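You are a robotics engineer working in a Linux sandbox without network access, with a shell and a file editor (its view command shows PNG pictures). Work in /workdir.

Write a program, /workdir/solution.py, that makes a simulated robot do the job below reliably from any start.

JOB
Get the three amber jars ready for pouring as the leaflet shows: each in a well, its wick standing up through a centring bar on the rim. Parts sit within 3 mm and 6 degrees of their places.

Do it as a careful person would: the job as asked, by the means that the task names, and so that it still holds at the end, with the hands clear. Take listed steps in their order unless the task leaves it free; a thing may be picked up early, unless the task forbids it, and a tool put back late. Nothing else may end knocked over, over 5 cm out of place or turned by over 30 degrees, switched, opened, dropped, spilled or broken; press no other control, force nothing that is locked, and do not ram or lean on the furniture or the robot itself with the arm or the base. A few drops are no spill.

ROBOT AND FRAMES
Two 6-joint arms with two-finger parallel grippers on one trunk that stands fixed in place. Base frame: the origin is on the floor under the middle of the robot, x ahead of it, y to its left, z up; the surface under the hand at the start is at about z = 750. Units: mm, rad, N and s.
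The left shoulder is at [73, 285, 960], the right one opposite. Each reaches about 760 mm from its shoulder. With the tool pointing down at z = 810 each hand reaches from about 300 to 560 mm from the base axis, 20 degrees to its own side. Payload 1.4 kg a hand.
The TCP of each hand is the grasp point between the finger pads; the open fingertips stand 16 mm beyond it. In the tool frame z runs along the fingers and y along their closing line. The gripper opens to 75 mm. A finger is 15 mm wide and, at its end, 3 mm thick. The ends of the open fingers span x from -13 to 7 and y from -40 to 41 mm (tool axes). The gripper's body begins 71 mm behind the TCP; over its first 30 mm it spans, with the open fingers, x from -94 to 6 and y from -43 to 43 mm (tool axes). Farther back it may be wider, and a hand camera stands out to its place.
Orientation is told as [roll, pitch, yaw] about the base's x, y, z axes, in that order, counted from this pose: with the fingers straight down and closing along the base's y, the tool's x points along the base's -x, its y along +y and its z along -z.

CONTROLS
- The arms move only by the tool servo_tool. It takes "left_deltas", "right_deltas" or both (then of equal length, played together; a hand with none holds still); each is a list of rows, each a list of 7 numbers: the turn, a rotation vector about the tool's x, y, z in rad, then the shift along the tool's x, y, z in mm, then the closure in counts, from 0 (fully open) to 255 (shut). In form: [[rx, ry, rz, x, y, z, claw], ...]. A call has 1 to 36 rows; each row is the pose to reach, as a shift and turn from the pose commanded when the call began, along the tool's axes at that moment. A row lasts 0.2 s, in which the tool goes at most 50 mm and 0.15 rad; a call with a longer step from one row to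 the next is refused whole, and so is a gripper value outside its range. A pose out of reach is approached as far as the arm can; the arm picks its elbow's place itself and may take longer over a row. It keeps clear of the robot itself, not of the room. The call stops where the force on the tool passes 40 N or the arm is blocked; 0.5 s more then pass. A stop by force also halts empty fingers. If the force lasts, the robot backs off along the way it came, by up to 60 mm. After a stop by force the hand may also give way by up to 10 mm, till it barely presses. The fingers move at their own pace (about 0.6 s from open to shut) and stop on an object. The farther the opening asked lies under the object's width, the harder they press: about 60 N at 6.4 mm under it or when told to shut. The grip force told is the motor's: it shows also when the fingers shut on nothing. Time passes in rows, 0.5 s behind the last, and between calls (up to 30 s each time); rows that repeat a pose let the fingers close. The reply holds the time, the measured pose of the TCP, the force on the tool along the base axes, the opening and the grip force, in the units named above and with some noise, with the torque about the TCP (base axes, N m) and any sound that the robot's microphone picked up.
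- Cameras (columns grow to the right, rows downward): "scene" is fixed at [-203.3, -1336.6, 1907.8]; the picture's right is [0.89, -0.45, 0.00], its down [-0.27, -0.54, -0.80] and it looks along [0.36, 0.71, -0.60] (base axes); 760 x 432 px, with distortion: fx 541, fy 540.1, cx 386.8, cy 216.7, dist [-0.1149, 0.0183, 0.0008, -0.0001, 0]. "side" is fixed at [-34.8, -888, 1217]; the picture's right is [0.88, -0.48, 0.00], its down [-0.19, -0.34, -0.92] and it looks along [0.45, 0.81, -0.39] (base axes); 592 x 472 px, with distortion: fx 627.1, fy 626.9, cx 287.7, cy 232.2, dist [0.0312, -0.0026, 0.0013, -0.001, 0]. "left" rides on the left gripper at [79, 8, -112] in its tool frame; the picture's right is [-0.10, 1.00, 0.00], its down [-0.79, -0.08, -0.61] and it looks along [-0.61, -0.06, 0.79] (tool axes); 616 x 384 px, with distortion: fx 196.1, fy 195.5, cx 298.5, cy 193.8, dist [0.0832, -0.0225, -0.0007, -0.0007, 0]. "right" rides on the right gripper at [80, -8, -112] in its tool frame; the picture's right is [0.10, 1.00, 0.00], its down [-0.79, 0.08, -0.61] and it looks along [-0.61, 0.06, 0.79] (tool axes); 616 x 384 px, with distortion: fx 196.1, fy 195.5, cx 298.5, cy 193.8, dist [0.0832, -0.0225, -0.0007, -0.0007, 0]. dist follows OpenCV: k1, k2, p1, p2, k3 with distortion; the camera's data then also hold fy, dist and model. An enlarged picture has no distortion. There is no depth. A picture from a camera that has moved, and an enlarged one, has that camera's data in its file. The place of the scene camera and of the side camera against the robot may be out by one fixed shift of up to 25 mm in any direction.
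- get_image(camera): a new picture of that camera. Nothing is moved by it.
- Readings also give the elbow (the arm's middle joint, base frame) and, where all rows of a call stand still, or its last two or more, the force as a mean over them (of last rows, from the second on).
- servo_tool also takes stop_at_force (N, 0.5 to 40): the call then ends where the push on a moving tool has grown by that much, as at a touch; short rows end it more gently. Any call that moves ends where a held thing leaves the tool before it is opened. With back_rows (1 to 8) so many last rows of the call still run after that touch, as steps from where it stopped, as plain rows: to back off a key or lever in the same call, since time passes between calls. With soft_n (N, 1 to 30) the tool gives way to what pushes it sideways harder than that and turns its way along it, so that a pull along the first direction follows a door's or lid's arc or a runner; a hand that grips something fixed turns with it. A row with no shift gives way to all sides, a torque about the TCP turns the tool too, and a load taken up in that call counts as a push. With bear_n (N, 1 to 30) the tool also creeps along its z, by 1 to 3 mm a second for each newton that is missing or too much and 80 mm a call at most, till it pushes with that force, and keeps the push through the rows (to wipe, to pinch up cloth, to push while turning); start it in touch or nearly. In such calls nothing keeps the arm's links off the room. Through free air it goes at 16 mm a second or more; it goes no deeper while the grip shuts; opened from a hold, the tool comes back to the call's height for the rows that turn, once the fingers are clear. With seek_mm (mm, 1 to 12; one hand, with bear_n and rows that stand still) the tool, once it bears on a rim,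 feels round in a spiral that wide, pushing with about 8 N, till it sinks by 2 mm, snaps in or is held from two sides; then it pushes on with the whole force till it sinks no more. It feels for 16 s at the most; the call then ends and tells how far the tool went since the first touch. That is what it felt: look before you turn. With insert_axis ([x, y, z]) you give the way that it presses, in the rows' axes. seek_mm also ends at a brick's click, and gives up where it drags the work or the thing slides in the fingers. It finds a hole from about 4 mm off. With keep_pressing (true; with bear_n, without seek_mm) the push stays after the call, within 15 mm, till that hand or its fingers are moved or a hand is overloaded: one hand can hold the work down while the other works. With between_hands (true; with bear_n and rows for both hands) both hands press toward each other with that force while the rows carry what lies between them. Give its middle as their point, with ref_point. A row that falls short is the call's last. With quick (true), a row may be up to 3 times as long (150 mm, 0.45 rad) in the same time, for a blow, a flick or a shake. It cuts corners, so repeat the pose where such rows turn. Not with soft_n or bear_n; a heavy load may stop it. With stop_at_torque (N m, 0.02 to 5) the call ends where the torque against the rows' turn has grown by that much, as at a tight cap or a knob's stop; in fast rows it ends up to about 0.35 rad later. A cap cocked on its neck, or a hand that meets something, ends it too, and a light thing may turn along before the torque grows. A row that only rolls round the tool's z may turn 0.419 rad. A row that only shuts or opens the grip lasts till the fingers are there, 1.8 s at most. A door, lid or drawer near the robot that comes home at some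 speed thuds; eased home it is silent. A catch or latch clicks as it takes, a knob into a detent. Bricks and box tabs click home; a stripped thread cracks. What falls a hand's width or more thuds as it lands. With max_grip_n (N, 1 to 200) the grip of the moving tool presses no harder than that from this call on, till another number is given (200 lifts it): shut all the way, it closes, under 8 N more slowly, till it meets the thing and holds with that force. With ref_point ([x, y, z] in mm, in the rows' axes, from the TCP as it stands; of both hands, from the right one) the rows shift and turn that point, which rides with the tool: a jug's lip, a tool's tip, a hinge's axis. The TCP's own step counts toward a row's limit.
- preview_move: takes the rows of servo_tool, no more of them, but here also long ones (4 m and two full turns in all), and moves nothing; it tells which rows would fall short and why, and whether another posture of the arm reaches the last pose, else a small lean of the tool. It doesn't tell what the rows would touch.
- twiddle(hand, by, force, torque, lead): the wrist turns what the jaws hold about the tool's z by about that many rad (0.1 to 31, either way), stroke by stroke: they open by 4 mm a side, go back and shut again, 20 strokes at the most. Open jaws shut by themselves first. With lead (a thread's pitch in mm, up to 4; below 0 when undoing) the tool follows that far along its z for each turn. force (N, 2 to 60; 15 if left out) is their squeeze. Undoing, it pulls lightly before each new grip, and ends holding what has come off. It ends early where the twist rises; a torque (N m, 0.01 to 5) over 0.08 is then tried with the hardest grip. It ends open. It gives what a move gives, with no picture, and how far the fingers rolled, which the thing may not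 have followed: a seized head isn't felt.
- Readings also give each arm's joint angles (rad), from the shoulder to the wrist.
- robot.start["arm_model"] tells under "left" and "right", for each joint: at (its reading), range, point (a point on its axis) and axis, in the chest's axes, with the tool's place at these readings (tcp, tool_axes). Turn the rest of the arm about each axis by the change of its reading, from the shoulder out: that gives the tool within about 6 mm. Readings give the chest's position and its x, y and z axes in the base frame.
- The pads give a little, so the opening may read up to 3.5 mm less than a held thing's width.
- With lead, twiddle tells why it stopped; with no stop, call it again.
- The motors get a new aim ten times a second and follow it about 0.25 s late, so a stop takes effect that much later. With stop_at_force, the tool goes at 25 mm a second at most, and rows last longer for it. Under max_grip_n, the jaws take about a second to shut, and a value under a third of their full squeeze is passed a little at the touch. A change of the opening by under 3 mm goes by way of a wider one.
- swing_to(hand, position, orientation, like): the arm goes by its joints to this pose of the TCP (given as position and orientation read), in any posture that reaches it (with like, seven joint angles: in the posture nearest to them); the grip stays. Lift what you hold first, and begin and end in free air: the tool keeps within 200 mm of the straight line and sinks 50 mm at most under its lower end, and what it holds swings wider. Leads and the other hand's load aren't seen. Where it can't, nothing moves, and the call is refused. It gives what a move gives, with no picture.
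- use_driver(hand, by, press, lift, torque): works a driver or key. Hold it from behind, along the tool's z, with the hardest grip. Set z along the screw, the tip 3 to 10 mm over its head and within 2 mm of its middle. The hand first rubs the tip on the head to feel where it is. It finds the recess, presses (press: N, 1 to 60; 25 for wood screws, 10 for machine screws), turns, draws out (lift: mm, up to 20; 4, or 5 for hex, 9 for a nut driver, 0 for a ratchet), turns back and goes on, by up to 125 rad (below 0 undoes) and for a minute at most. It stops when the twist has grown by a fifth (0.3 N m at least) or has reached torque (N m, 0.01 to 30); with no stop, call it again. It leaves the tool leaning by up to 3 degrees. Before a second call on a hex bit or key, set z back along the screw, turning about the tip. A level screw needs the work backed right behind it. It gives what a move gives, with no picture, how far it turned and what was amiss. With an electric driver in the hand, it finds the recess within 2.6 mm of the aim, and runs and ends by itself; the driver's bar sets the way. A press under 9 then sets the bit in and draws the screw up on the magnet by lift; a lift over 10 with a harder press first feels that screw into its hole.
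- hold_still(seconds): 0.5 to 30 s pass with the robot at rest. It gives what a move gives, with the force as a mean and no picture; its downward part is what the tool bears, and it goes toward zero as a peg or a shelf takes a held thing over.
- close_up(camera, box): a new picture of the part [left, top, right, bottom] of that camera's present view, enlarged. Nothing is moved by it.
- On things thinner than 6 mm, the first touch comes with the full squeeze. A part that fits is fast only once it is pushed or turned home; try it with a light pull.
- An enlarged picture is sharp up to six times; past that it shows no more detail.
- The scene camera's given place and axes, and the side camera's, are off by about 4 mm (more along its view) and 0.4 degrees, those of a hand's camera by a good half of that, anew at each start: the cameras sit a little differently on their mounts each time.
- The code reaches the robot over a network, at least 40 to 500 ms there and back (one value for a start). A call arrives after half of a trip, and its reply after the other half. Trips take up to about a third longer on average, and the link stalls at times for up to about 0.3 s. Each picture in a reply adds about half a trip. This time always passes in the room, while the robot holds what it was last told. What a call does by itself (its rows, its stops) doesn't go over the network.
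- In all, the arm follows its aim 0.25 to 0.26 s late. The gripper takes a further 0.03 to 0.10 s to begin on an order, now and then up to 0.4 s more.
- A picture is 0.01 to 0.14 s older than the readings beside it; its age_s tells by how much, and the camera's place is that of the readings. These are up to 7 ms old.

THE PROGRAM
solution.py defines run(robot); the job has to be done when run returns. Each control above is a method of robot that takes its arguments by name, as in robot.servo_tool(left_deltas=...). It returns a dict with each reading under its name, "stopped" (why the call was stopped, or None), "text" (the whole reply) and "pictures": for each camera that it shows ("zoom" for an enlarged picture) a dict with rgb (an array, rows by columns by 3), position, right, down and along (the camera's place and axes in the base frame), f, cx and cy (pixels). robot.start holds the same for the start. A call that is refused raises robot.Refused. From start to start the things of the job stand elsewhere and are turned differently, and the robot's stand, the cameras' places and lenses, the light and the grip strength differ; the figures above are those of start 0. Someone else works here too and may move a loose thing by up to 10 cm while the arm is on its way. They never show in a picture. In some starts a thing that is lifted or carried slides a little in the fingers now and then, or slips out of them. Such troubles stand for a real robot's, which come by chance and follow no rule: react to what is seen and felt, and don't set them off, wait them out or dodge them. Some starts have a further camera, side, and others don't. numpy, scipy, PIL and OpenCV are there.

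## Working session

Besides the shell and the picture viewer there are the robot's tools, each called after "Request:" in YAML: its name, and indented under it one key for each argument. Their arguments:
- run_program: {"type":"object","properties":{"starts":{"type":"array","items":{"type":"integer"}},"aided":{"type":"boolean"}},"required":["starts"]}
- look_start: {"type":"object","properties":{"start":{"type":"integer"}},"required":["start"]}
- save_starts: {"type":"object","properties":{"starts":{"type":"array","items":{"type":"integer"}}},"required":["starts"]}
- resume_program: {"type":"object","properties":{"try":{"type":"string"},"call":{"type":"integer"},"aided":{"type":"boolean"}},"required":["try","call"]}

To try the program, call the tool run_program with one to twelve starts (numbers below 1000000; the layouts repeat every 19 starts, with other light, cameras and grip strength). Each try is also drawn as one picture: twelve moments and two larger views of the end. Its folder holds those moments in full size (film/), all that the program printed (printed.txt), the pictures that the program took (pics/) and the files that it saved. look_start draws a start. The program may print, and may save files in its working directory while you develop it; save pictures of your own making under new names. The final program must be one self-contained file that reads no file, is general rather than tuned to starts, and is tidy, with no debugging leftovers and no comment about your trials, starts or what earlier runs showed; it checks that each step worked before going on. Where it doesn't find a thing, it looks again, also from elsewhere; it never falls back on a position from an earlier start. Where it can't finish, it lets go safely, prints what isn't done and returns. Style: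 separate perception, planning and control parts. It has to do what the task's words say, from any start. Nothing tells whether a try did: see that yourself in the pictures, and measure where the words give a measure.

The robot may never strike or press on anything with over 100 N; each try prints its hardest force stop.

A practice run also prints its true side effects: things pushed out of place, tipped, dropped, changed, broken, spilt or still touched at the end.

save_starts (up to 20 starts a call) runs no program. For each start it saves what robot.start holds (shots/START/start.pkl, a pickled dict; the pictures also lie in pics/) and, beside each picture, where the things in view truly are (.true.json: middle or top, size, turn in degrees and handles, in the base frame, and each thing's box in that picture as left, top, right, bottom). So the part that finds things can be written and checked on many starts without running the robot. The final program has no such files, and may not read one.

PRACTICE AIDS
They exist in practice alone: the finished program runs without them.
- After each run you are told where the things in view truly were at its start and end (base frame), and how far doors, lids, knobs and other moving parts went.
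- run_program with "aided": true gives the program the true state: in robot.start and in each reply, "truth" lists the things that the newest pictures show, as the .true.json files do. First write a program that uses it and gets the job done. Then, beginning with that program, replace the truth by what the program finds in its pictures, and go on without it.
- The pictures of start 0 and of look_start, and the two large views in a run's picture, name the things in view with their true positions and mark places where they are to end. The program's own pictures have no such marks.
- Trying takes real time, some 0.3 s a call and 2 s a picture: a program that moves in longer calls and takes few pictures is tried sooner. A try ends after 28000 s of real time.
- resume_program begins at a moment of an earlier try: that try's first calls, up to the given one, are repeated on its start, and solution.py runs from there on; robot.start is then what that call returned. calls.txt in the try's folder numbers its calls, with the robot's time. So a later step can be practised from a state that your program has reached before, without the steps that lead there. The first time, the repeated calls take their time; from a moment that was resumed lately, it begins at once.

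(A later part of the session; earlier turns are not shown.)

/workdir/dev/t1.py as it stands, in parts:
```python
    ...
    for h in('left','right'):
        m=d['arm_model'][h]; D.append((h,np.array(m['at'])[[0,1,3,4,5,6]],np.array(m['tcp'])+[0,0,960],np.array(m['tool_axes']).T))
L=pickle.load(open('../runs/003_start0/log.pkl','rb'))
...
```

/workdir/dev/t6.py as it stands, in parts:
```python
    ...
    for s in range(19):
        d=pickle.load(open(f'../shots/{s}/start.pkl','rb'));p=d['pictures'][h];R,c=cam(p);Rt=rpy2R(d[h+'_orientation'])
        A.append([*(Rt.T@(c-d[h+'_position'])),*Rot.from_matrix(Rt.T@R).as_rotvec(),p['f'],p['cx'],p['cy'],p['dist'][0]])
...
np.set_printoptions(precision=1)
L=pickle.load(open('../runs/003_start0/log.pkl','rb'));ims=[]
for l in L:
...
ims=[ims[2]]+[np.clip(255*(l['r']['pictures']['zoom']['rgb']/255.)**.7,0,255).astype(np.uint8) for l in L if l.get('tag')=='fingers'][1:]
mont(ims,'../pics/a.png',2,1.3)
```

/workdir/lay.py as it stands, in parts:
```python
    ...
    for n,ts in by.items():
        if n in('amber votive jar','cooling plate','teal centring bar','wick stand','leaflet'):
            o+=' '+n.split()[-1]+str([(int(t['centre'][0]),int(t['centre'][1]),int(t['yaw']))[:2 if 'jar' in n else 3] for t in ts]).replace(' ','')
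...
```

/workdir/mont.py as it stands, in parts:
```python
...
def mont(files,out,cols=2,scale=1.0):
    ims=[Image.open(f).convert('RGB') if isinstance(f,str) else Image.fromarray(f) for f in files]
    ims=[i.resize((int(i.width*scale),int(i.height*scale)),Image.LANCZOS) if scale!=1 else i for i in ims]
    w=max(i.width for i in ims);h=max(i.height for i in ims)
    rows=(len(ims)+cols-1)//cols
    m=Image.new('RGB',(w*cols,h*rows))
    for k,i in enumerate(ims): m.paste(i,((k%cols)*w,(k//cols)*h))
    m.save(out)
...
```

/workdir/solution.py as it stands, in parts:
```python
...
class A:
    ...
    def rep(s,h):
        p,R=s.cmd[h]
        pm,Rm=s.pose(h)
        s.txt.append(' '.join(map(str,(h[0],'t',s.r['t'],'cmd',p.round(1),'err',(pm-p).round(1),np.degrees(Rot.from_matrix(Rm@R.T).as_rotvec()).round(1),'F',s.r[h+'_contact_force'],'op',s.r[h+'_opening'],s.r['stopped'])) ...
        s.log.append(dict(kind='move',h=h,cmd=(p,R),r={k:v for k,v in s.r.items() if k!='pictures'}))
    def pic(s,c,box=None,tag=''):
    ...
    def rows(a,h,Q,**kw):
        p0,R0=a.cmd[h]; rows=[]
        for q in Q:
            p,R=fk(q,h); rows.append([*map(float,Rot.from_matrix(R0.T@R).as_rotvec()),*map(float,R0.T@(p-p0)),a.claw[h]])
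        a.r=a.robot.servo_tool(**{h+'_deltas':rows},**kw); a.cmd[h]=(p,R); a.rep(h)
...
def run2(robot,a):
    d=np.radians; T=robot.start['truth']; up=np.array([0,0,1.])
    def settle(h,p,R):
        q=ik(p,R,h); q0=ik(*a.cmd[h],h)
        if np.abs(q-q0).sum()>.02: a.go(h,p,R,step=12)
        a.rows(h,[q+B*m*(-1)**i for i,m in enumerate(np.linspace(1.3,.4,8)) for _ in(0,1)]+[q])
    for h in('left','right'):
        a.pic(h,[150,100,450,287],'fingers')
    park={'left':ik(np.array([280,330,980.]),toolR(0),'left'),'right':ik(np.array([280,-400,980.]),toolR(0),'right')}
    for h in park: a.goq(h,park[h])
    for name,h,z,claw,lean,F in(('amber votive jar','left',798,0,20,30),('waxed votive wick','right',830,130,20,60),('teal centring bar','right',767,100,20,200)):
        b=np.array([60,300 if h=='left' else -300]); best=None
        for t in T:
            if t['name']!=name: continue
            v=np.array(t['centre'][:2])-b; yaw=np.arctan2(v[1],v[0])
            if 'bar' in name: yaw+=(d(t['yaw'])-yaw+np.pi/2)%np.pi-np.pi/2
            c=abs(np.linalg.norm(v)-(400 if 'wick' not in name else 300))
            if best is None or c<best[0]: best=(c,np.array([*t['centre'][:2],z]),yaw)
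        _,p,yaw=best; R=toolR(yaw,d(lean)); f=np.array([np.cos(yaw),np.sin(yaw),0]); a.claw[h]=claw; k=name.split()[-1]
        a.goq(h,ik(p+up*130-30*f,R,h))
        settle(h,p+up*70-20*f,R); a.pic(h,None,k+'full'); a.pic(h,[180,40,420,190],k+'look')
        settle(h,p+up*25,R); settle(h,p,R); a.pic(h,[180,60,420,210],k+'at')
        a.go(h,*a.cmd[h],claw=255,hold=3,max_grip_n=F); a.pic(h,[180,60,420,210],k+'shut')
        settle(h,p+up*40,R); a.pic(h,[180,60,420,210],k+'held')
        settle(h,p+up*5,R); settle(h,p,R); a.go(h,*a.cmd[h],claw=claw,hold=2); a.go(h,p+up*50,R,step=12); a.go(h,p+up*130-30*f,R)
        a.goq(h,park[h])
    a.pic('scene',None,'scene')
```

View /workdir/pics/a.png

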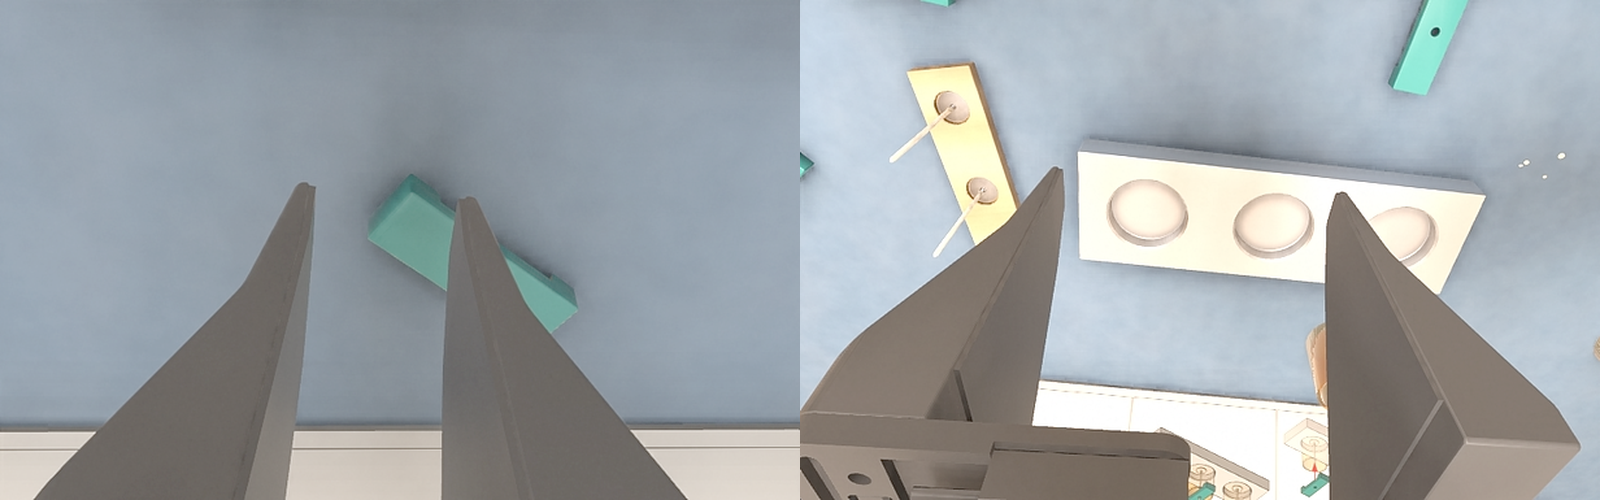

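View /workdir/pics/b.png

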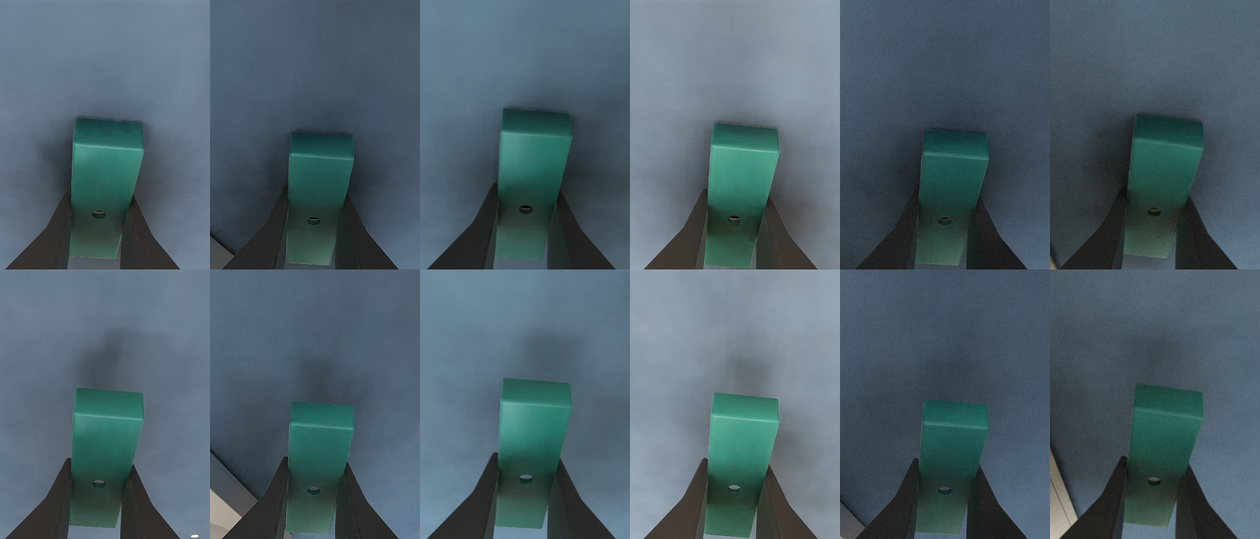

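```bash
cd /workdir; mkdir -p src
cat > src/a_geometry.py <<'E'
"""Makes three votive jars ready for pouring: jars into the wells of the cooling plate, a wick
into each jar, and a centring bar over each wick, lying across the plate.

Perception fits edge models of the parts to the pictures and keeps them, together with the
errors of the arms and cameras, in one Kalman filter. Planning chooses hand, grasp and route
with a model of the arms. Control moves the soft arms under the eye of the hand cameras.
Lengths are in mm, angles in rad, and poses are 4 x 4 matrices.
"""
from collections import namedtuple

import cv2
import numpy as np
from scipy.linalg import block_diag
from scipy.spatial.transform import Rotation

# ======================================================================================
# Geometry
# ======================================================================================

DEG = np.pi / 180
TABLE_Z = 750.0
SIDES = ("left", "right")
X, Y, Z = np.eye(3)
FINGERS_DOWN = np.diag([-1.0, 1.0, -1.0, 1.0])


def shift(x=0.0, y=0.0, z=0.0):
    """Translation; arrays give a stack of poses."""
    offset = np.stack(np.broadcast_arrays(x, y, z), axis=-1)
    pose = np.tile(np.eye(4), offset.shape[:-1] + (1, 1))
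    pose[..., :3, 3] = offset
    return pose


def turn(axis, angle):
    """Rotation about "x", "y" or "z"; an array of angles gives a stack of poses."""
    i, j = {"x": (1, 2), "y": (2, 0), "z": (0, 1)}[axis]
    pose = np.tile(np.eye(4), np.shape(angle) + (1, 1))
    pose[..., i, i] = pose[..., j, j] = np.cos(angle)
    pose[..., j, i] = np.sin(angle)
    pose[..., i, j] = -np.sin(angle)
    return pose


def invert(pose):
    return np.linalg.inv(pose)


def carry(pose, points):
    """Points (..., n, 3) of a frame, expressed in the frame that the pose is given in."""
    return points @ np.swapaxes(pose[..., :3, :3], -1, -2) + pose[..., None, :3, 3]


def to_pose(step):
    """Pose from a shift and a rotation vector."""
    pose = shift(*step[:3])
    pose[:3, :3] = Rotation.from_rotvec(step[3:]).as_matrix()
    return pose


def to_step(pose):
    return np.r_[pose[:3, 3], Rotation.from_matrix(pose[:3, :3]).as_rotvec()]


def unit(vectors):
    return vectors / (np.linalg.norm(vectors, axis=-1, keepdims=True) + 1e-12)


def heading(pose):
    return np.arctan2(pose[..., 1, 0], pose[..., 0, 0])


def tilt(pose):
    return np.arccos(np.clip(pose[..., 2, 2], -1, 1))


def apart(first, second):
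    """Level distance between two poses."""
    return np.linalg.norm(first[..., :2, 3] - second[..., :2, 3], axis=-1)


def ramp(value, low, high):
    return np.clip((value - low) / (high - low), 0, 1)


class Kinematics:
    """One arm: base turn, shoulder, elbow, wrist pitch, wrist yaw and tool roll."""

    SHOULDER, UPPER_ARM, FOREARM, ELBOW_KINK = 20.0, 264.0, 252.24, 0.2402
    WRIST, HAND, CRANK = 73.9, 166.6, 44.0
    LOWEST = np.array([-1.3, -0.6, 0.62, -1.47, 0.35, -1.95])
    HIGHEST = np.array([1.4, 1.95, 2.75, 1.47, 2.79, 1.95])

    def __init__(self, side, start):
        self.sign = 1 if side == "right" else -1
        self.base = np.add(start["chest position"], start["arm_model"][side]["point"][0])

    def links(self, joints):
        """Frames of the elbow, the wrist and the tool."""
        q = np.moveaxis(np.asarray(joints, float), -1, 0)
        shoulder = shift(*self.base) @ turn("z", self.sign * q[0]) @ shift(x=self.SHOULDER)
        elbow = (shoulder @ turn("y", q[1]) @ shift(z=self.UPPER_ARM)
                 @ turn("y", q[2] - self.ELBOW_KINK))
        wrist = elbow @ shift(z=self.FOREARM) @ turn("y", q[3] + self.ELBOW_KINK)
        tool = (wrist @ shift(z=self.WRIST) @ turn("x", self.sign * (q[4] - np.pi / 2))
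                @ turn("z", self.sign * q[5]) @ shift(x=self.CRANK, z=self.HAND))
        return elbow, wrist, tool

    def forward(self, joints):
        return self.links(joints)[2]

    def inverse(self, pose):
        """Joint angles for a tool pose, whatever their limits; out of reach, a straight arm."""
        centre = carry(pose, np.array([[-self.CRANK, 0, -self.HAND]]))[..., 0, :] - self.base
        swing = np.arctan2(centre[..., 1], centre[..., 0])
        local = turn("z", -swing) @ pose
        pitch = np.arctan2(local[..., 0, 2], local[..., 2, 2]) % (2 * np.pi)
        yaw = -np.arcsin(np.clip(local[..., 1, 2], -1, 1))
        roll = np.arctan2(local[..., 1, 0], local[..., 1, 1])
        out = np.hypot(centre[..., 0], centre[..., 1]) - self.SHOULDER - self.WRIST * np.sin(pitch)
        up = centre[..., 2] - self.WRIST * np.cos(pitch)
        upper, fore = self.UPPER_ARM, self.FOREARM
        cosine = (out ** 2 + up ** 2 - upper ** 2 - fore ** 2) / (2 * upper * fore)
        bend = np.arccos(np.clip(cosine, -1, 1))
        lift = np.arctan2(out, up) - np.arctan2(fore * np.sin(bend), upper + fore * np.cos(bend))
        return np.stack([self.sign * swing, lift, bend + self.ELBOW_KINK, pitch - lift - bend,
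                         np.pi / 2 + self.sign * yaw, self.sign * roll], axis=-1)

    def margin(self, joints):
        """How far the joint nearest to a limit is inside it."""
        return np.minimum(joints - self.LOWEST, self.HIGHEST - joints).min(axis=-1)
E
cat > src/b_shapes.py <<'E'
# ======================================================================================
# Perception: shapes of the parts
# ======================================================================================

# Weights of red, green and blue that are larger inside an edge than outside it.
LIGHTER = np.array([0.35, 0.35, 0.3])
PALER = np.array([0.9, 0.3, -0.2])
WARMER = np.array([1.0, 0.0, -1.0])
GREENER = np.array([-1.0, 2.0, -1.0])
ANY_TINT = np.zeros(3)

Edges = namedtuple("Edges", "points tangents outward tints")


def join(pieces):
    return Edges(*(np.concatenate(field) for field in zip(*pieces)))


def edge(points, tangents, outward, tint, eye, rounding):
    """Edge samples; round a rounded edge, the contour that the eye sees."""
    tangents = np.broadcast_to(tangents, points.shape)
    across = np.cross(tangents, eye - points)
    distance = np.linalg.norm(across, axis=1, keepdims=True)
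    across = unit(across) * np.sign(np.sum(across * outward, axis=1, keepdims=True))
    reach = rounding / np.sqrt(1 - np.minimum(rounding / distance, 0.9) ** 2)
    return Edges(points + reach * across, tangents, across, np.broadcast_to(tint, points.shape))


def line(start, end, outward, tint, eye, rounding=0.0, spacing=2.5):
    start, span = np.array(start, float), np.subtract(end, start, dtype=float)
    count = max(2, int(np.linalg.norm(span) / spacing))
    points = start + np.outer((np.arange(count) + 0.5) / count, span)
    return edge(points, unit(span), outward, tint, eye, rounding)


def arc(centre, radius, tint, eye, middle=0.0, half=np.pi, rounding=0.0, spacing=2.5):
    count = max(6, int(2 * half * radius / spacing))
    angles = middle + half * ((2 * np.arange(count) + 1) / count - 1)
    radial = np.c_[np.cos(angles), np.sin(angles), np.zeros(count)]
    return edge(np.add(centre, radius * radial), np.cross(Z, radial), radial, tint, eye, rounding)


def rectangle(half_x, half_y, z, tint, eye, spacing):
    return [line(sign * out * reach - along * (half - 2) + z * Z,
                 sign * out * reach + along * (half - 2) + z * Z, sign * out, tint, eye, 0, spacing)
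            for out, reach, along, half in ((X, half_x, Y, half_y), (Y, half_y, X, half_x))
            for sign in (-1, 1)]


def beyond(excess):
    """Signed distance from a solid, given how far a point exceeds each of its bounds."""
    return np.linalg.norm(np.maximum(excess, 0), axis=-1) + np.minimum(excess.max(axis=-1), 0)


def box_distance(points, size):
    half = np.divide(size, 2)
    return beyond(np.abs(points - half * Z) - half)


def cylinder_distance(points, radius, height):
    return beyond(np.stack([np.hypot(points[..., 0], points[..., 1]) - radius,
                            np.abs(points[..., 2] - height / 2) - height / 2], axis=-1))


class Shape:
    """A part in its own frame, whose origin is the middle of its foot."""

    name = ""
    size = (0.0, 0.0, 0.0)
    is_round = False

    def distance(self, points):
        return box_distance(points, self.size)

    def corners(self):
        return np.array([[x, y, z] for x in (-0.5, 0.5) for y in (-0.5, 0.5)
                         for z in (0, 1)]) * self.size

    def spins(self):
        """The turns about its axis that leave the part as it is."""
        return turn("z", np.arange(0, 360, 10 if self.is_round else 180) * DEG)


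class Plate(Shape):
    name = "cooling plate"
    size = (270.0, 85.0, 24.0)
    WELLS = (-88.0, 0.0, 88.0)
    WELL_FLOOR, WELL_MOUTH, BEVEL = 10.0, 28.4, 0.4

    def edges(self, eye):
        length, width, top = self.size
        outline = rectangle(length / 2 - self.BEVEL, width / 2 - self.BEVEL, top, PALER, eye, 4)
        wells = [arc((x, 0, top), self.WELL_MOUTH, -LIGHTER, eye, spacing=6) for x in self.WELLS]
        return join(outline + wells)


class Stand(Shape):
    name = "wick stand"
    size = (170.0, 40.0, 10.0)
    POCKETS = (-60.0, 0.0, 60.0)
    POCKET_FLOOR, POCKET_MOUTH, BEVEL = 6.0, 11.5, 0.3

    def edges(self, eye):
        length, width, top = self.size
        outline = rectangle(length / 2 - self.BEVEL, width / 2 - self.BEVEL, top, PALER, eye, 3)
        pockets = [arc((x, 0, top), self.POCKET_MOUTH, -PALER, eye, spacing=5)
                   for x in self.POCKETS]
        return join(outline + pockets)


class Jar(Shape):
    name = "jar"
    size = (52.0, 52.0, 58.0)
    is_round = True
    RADIUS, MOUTH, HEIGHT, FLOOR, ROUNDING = 26.0, 23.0, 58.0, 6.0, 0.8

    def distance(self, points):
        return cylinder_distance(points, self.RADIUS, self.HEIGHT)

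    def edges(self, eye):
        toward = np.arctan2(eye[1], eye[0])
        near = np.arccos(min(0.99, self.RADIUS / np.hypot(eye[0], eye[1])))
        side = unit(np.cross(Z, eye))
        core, soft = self.RADIUS - self.ROUNDING, self.ROUNDING
        pieces = [line(2 * Z, (self.HEIGHT - 2) * Z, sign * side, WARMER, eye, self.RADIUS)
                  for sign in (-1, 1)]
        pieces += [
            arc(soft * Z, core, WARMER, eye, toward, near, soft),
            arc((self.HEIGHT - soft) * Z, core, WARMER, eye, toward + np.pi, np.pi - near, soft),
            arc(self.HEIGHT * Z, self.MOUTH, GREENER, eye, toward, 0.7 * near, spacing=2)]
        return join(pieces)


class Wick(Shape):
    name = "wick"
    size = (20.0, 20.0, 83.0)
    is_round = True
    TAB, TAB_TOP, STEM, HEIGHT = 10.0, 0.5, 1.3, 83.0

    def distance(self, points):
        return np.minimum(cylinder_distance(points, self.STEM, self.HEIGHT),
                          cylinder_distance(points, self.TAB, 2 * self.TAB_TOP))

    def edges(self, eye):
        side = unit(np.cross(Z, eye))
        tip = self.HEIGHT * Z
        pieces = [line(18 * Z, tip - 3 * Z, sign * side, LIGHTER, eye, self.STEM, spacing=2)
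                  for sign in (-1, 1)]
        pieces += [line(tip - 0.2 * side, tip + 0.2 * side, Z, LIGHTER, eye, spacing=0.065),
                   arc(self.TAB_TOP * Z, self.TAB, ANY_TINT, eye, np.arctan2(eye[1], eye[0]),
                       0.9 * np.pi, spacing=1.2)]
        return join(pieces)


class Bar(Shape):
    name = "centring bar"
    size = (72.0, 22.0, 12.0)
    ARCH, SPAN, HOLE, ROUNDING = 5.0, 23.0, 3.0, 1.0

    def edges(self, eye):
        soft = self.ROUNDING
        x, y, top = self.size[0] / 2 - soft, self.size[1] / 2 - soft, self.size[2] - soft
        pieces = [arc(self.size[2] * Z, self.HOLE, -GREENER, eye, spacing=1.2)]
        for sign in (-1, 1):
            level = soft if sign * eye[0] > x else top
            pieces.append(line((sign * x, 1 - y, level), (sign * x, y - 1, level), sign * X,
                               GREENER, eye, soft, spacing=1.2))
            half, level = (self.SPAN, self.ARCH + soft / 2) if sign * eye[1] > y else (x - 1, top)
            pieces.append(line((-half, sign * y, level), (half, sign * y, level), sign * Y,
                               GREENER, eye, soft, spacing=2))
        return join(pieces)


class Fingers(Shape):
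    """The two fingers in the tool frame; their corners are given from the plane of the pad."""

    name = "fingers"
    BACK = np.array([[5.5, 2.8, 14.5], [5.5, 6.3, -6.0], [5.5, 24.0, -48.0]])
    SLOPE = np.array([[-12.0, 0.0, 6.0], [-45.0, 0.0, -28.0]])
    TIP = np.array([[4.5, 0.8, 15.8], [4.5, 2.0, 15.8]])
    HEEL = np.array([[-94.0, 0.0, -55.0], [-94.0, 25.0, -55.0], [6.0, 0.0, -62.0],
                     [6.0, 26.0, -62.0]])

    def __init__(self, opening):
        self.opening = opening

    def spread(self, corners, sign):
        return (corners + self.opening / 2 * Y) * [1, sign, 1]

    def blocks(self):
        """Convex pieces that together make up the fingers and the gripper's body."""
        tip = np.vstack([self.BACK[:2], self.BACK[:2] * [1, 0, 1], self.TIP, self.SLOPE[:1]])
        root = np.vstack([self.BACK[1:], self.BACK[1:] * [1, 0, 1], self.SLOPE, self.HEEL])
        body = np.array([[x, y, z] for x in (-94, 10) for y in (-62, 62) for z in (-60, -125)])
        return [self.spread(part, sign) for part in (tip, root) for sign in (-1, 1)] + [body]

    def edges(self, eye):
        pieces = []
        for sign in (-1, 1):
            back, slope, tip = (self.spread(c, sign) for c in (self.BACK, self.SLOPE, self.TIP))
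            pieces += [line(*back[:2], sign * Y, -LIGHTER, eye, spacing=1.5),
                       line(*back[1:], sign * Y, -LIGHTER, eye),
                       line(*slope, -sign * Y, -LIGHTER, eye),
                       line(*tip, Z, -LIGHTER, eye, spacing=0.2)]
        return join(pieces)


PLATE, STAND, JAR, WICK, BAR = Plate(), Stand(), Jar(), Wick(), Bar()
E
cat > src/c_vision.py <<'E'
# ======================================================================================
# Perception: fitting a shape to a picture
# ======================================================================================

Fit = namedtuple("Fit", "step covariance support")
LEAST_CONTRAST = 0.035


def sample(image, pixels):
    """Values of an image at a (rows, columns, 2) array of pixel positions."""
    pixels = pixels.astype(np.float32)
    return cv2.remap(image, pixels[..., 0], pixels[..., 1], cv2.INTER_LINEAR)


class View:
    """A picture without distortion, with a mask of the pixels that the gripper leaves free."""

    def __init__(self, camera, picture):
        self.camera = camera
        self.focal = picture["f"]
        self.centre = np.array([picture["cx"], picture["cy"]]) - 0.5
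        self.rgb = np.asarray(picture["rgb"], np.float32)
        self.inside = np.ones(self.rgb.shape[:2], np.float32)
        if picture.get("dist") is not None:
            self._undistort(picture)
        self.inside = cv2.erode(self.inside, np.ones((7, 7)), borderValue=0)
        self.free = self.inside.copy()
        self.smooth = cv2.GaussianBlur(self.rgb, (0, 0), 0.8)

    def _undistort(self, picture):
        ideal = np.array([[self.focal, 0, self.centre[0]], [0, self.focal, self.centre[1]], Z])
        lens = ideal.copy()
        lens[1, 1] = picture.get("fy", self.focal)
        pixels, _ = cv2.initUndistortRectifyMap(lens, np.array(picture["dist"], float), None,
                                                ideal, self.rgb.shape[1::-1], cv2.CV_32FC2)
        self.rgb, self.inside = sample(self.rgb, pixels), sample(self.inside, pixels)

    def project(self, points):
        """Pixels of points in the camera's frame; those behind it fall outside the picture."""
        pixels = self.focal * points[..., :2] / np.maximum(points[..., 2:], 1.0) + self.centre
        return np.where(points[..., 2:] > 1.0, np.clip(pixels, -5000, 5000), -5000)

    def cover(self, corners):
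        """Marks a convex block, given in the camera's frame, as hiding what is behind it."""
        hull = cv2.convexHull(np.round(self.project(corners)).astype(np.int32))
        cv2.fillConvexPoly(self.free, hull, 0)
        cv2.polylines(self.free, [hull], True, 0, thickness=int(4 + self.focal / 120))


class EdgeFitter:
    """Finds the step from a shape's expected pose in the camera to the pose that is seen."""

    LEAST_SAMPLES = 14
    INDEPENDENT_SAMPLES = 14

    def __init__(self, view, shape, pose, covariance, hidden):
        self.view, self.shape, self.pose, self.hidden = view, shape, pose, hidden
        self.covariance = covariance
        self.mask = view.inside if isinstance(shape, Fingers) else view.free

    def fit(self):
        """A Fit, or None if too little of the shape is in view."""
        step = self._search()
        if step is None:
            return None
        prior = invert(self.covariance)
        for reach in (7.0, 5.0, 3.5, 2.5, 2.5):
            edges, pixels, normals, motion = self._contour(step)
            if len(pixels) < self.LEAST_SAMPLES:
                return None
            offsets, found = self._nearest_edges(pixels, normals, edges.tints, reach)
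            slopes = np.einsum("nk,nkj->nj", normals, motion)
            depth = np.median(carry(self.pose, edges.points)[:, 2])
            noise = np.hypot(0.35, 0.1 * self.view.focal / depth)
            share = min(1.0, self.INDEPENDENT_SAMPLES / len(pixels)) / noise ** 2
            change = np.zeros(6)
            for width in np.linspace(reach / 1.5, reach / 3.5, 4):
                misfit = offsets - slopes @ change
                weights = found * share / (1 + (misfit / width) ** 2) ** 2
                information = prior + slopes.T @ (weights[:, None] * slopes)
                change = np.linalg.solve(information, slopes.T @ (weights * offsets) - prior @ step)
            step = step + change
        support = np.mean(found & (np.abs(offsets - slopes @ change) < 2.5 * noise))
        return Fit(step, invert(information), support)

    def _contour(self, step):
        """Visible edge samples, their pixels, outward normals and motion per unit of step."""
        pose = self.pose @ to_pose(step)
        edges = self.shape.edges(invert(pose)[:3, 3])
        spots = carry(pose, edges.points)
        visible = (sample(self.mask, self.view.project(spots)[None])[0] > 0.99) & ~self.hidden(spots)
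        edges = Edges(*(field[visible] for field in edges))

        def pixels_of(points):
            return self.view.project(carry(pose, points))

        pixels = pixels_of(edges.points)
        normals = unit(pixels_of(edges.points + 0.01 * edges.tangents) - pixels)[:, ::-1] * [1, -1]
        outward = pixels_of(edges.points + 0.01 * edges.outward) - pixels
        normals *= np.sign(np.sum(normals * outward, axis=1, keepdims=True))
        moves = [X, Y, Z] + [np.cross(axis, edges.points) for axis in (X, Y, Z)]
        motion = np.stack([pixels_of(edges.points + 1e-4 * m) - pixels for m in moves], -1) / 1e-4
        return edges, pixels, normals, motion

    @staticmethod
    def _contrast(inner, outer, brightness, tints):
        """Contrast across edges in the sense of their tints; the edges are on the first axis."""
        change = (inner - outer) / (brightness + 12)
        signed = np.einsum("nsk,nk->ns", change, tints)
        return np.where(tints.any(axis=1)[:, None], signed, 0.7 * np.linalg.norm(change, axis=2))

    def _nearest_edges(self, pixels, normals, tints, reach):
        """Offset along each normal to the best edge, and whether there is one."""
        offsets = np.arange(-reach - 1.5, reach + 1.6, 0.5)
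        spots = pixels[:, None] + offsets[:, None] * normals[:, None]
        along = (normals[:, ::-1] * [1, -1])[:, None]
        profile = sum(sample(self.view.smooth, spots + k * along) for k in (-1.2, 0, 1.2)) / 3
        brightness = profile.mean(axis=(1, 2), keepdims=True)
        contrast = self._contrast(profile[:, :-4], profile[:, 4:], brightness, tints)
        before, here, after = contrast[:, :-2], contrast[:, 1:-1], contrast[:, 2:]
        offsets = offsets[3:-3]
        peaks = here * ((here >= before) & (here >= after) & (here > LEAST_CONTRAST))
        best = np.arange(len(pixels)), np.argmax(peaks * np.exp(-(offsets / reach) ** 2), axis=1)
        bend = np.minimum(before - 2 * here + after, -1e-9)[best]
        return offsets[best[1]] + np.clip((before - after)[best] / bend, -1, 1) / 4, peaks[best] > 0

    def _search(self, trials=1500):
        """Annealed random search among the poses that the covariance allows."""
        random = np.random.default_rng(0)
        root = np.linalg.cholesky(self.covariance)
        best, spread = np.zeros(6), 1.3 * np.eye(6)
        blur = None
        while blur is None or blur > 1.2:
            edges, pixels, normals, motion = self._contour(root @ best)
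            if len(pixels) < self.LEAST_SAMPLES:
                return None
            motion = motion @ root
            if blur is None:
                blur = np.sqrt(np.mean(np.sum(motion ** 2, axis=2))) / 1.5
            blur = float(np.clip(blur / 1.6, 1.2, 8.0))
            image = cv2.GaussianBlur(self.view.rgb, (0, 0), 0.6 * blur)
            moves = random.normal(size=(trials, 6)) @ spread.T
            moves[0] = 0
            spots = pixels[:, None] + np.swapaxes(motion @ moves.T, 1, 2)
            inner = sample(image, spots - blur * normals[:, None])
            outer = sample(image, spots + blur * normals[:, None])
            brightness = (inner + outer).mean(axis=2, keepdims=True) / 2
            contrast = np.tanh(5 * self._contrast(inner, outer, brightness, edges.tints))
            scores = (np.mean(contrast * sample(self.mask, spots), axis=0)
                      - 0.004 * np.sum((best + moves) ** 2, axis=1))
            elite = moves[np.argsort(-scores)[:40]]
            best = best + elite[0]
            spread = np.linalg.cholesky(1.2 * np.cov(elite.T) + 0.03 * spread @ spread.T)
        return root @ best
E
cat > build.py <<'E'
import glob,sys
parts=[open(f).read().strip('\n') for f in sorted(glob.glob('/workdir/src/*.py'))]
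s='\n\n\n'.join(parts)+'\n'
open('/workdir/dev/sol.py','w').write(s)
extra=''.join('\n\n'+open('/workdir/dev/'+a+'.py').read() for a in sys.argv[1:])
open('/workdir/solution.py','w').write(s+extra)
E
python build.py; cat > dev/fing.py <<'E'
from sol import *
import pickle,glob,sys
from scipy.optimize import least_squares
sys.path.append('..');from mont import mont
np.set_printoptions(suppress=True,linewidth=160,precision=2)
M={'right':to_pose([79.6,-7.75,-111.7,-0.5338,-0.4835,1.4153]),'left':to_pose([79.6,7.75,-111.7,-0.4962,-0.5469,1.6017])}
V=[]
for s in range(19):
    d=pickle.load(open(f'../shots/{s}/start.pkl','rb'))
    for h in SIDES: V.append(((s,h),View(h,d['pictures'][h]),d[h+'_opening']))
for f in sorted(glob.glob('../runs/007*')):
    for l in pickle.load(open(f+'/log.pkl','rb')):
        if l.get('tag') in('fingers','wickat','barat'):
            h=l['c'];V.append(((int(f.split('start')[1]),h),View(h,l['r']['pictures']['zoom']),l['last'][h+'_opening']))
C=np.diag([2,2,2,.012,.012,.012])**2
nohid=lambda p:np.zeros(len(p),bool)
def setg(g):
    Fingers.BACK=np.array([[5.5,g[0],14.5],[5.5,g[1],g[2]],[5.5,g[3],-48.]]);Fingers.SLOPE=np.array([[g[4],0,6],[g[5],0,-28.]]);Fingers.TIP=np.array([[4.5,.8,g[6]],[4.5,2,g[6]]])
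g=np.array([2.8,6.3,-6,24,-12,-45,15.8]);g0=g.copy()
keys=sorted({k for k,_,_ in V})
for it in range(4):
    setg(g);rows=[];sup=[];ims=[]
    for k,v,op in V:
        T=invert(M[k[1]]);F=EdgeFitter(v,Fingers(op),T,C,nohid);f=F.fit();sup.append(f.support)
        e,px,n,mo=F._contour(f.step);off,ok=F._nearest_edges(px,n,e.tints,4.);tg=px+off[:,None]*n
        T1=T@to_pose(f.step);eye=invert(T1)[:3,3];E0=Fingers(op).edges(eye).points;idx=[np.argmin(np.linalg.norm(E0-p,axis=1)) for p in e.points]
        m=to_step(invert(M[k[1]])@invert(T1))
        def r(m,g): 
            setg(g);return ((v.project(carry(invert(M[k[1]]@to_pose(m)),Fingers(op).edges(eye).points[idx]))-tg)*n).sum(1)
        r0=r(m,g);J=np.zeros((len(r0),7+6*len(keys)));j=7+6*keys.index(k)
        for i in range(7): J[:,i]=(r(m,g+1e-5*np.eye(7)[i])-r0)/1e-5
        for i in range(6): J[:,j+i]=(r(m+1e-5*np.eye(6)[i],g)-r0)/1e-5
        w=ok/(1+(r0/1.2)**2)
        rows.append((J*w[:,None],(J[:,j:j+6]@m-r0)*w))
        if it==3 and v.focal>300 and len(ims)<6:
            im=v.rgb.astype(np.uint8)
            for b in Fingers(op).blocks(): v.cover(carry(T1,b))
            im[v.free<.5,2]+=50
            for u in px: cv2.circle(im,(round(u[0]),round(u[1])),0,(255,0,0),-1)
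            ims.append(im)
    A=np.vstack([a for a,b in rows]);b=np.concatenate([b for a,b in rows]);W=np.r_[np.ones(7)*.01,np.tile(1/np.array([1.5,1.5,2,.004,.004,.004])**2,len(keys))]
    x=np.linalg.solve(A.T@A+np.diag(W),A.T@b);g=g+x[:7];m=x[7:].reshape(-1,6)*[1,1,1,57,57,57]
    print(g,'mount',m.mean(0),m.std(0),'support',np.min(sup),np.median(sup))
mont(ims,'../pics/a.png',3,.9)
E
cd dev; time python fing.py
```

```text
[  2.76   7.1   -9.76  22.62 -14.18 -37.71  16.42] mount [ 0.02  0.34  0.48 -0.02 -0.01 -0.01] [1.26 1.22 2.32 0.08 0.09 0.07] support 0.6545454545454545 0.7545454545454545
[  2.71   7.42 -11.58  22.64 -14.57 -37.32  16.54] mount [ 0.06  0.41  0.56 -0.01 -0.02 -0.01] [1.25 1.23 2.57 0.08 0.1  0.07] support 0.8857142857142857 1.0
[  2.7    7.47 -11.83  22.66 -14.64 -37.19  16.55] mount [ 0.06  0.41  0.56 -0.01 -0.02 -0.01] [1.25 1.23 2.57 0.08 0.1  0.07] support 0.9117647058823529 1.0
[  2.69   7.48 -11.88  22.66 -14.66 -37.16  16.54] mount [ 0.06  0.41  0.57 -0.01 -0.02 -0.01] [1.25 1.23 2.57 0.08 0.1  0.07] support 0.9117647058823529 1.0
real	0m13.009s
user	0m13.478s
sys	0m1.074s
```

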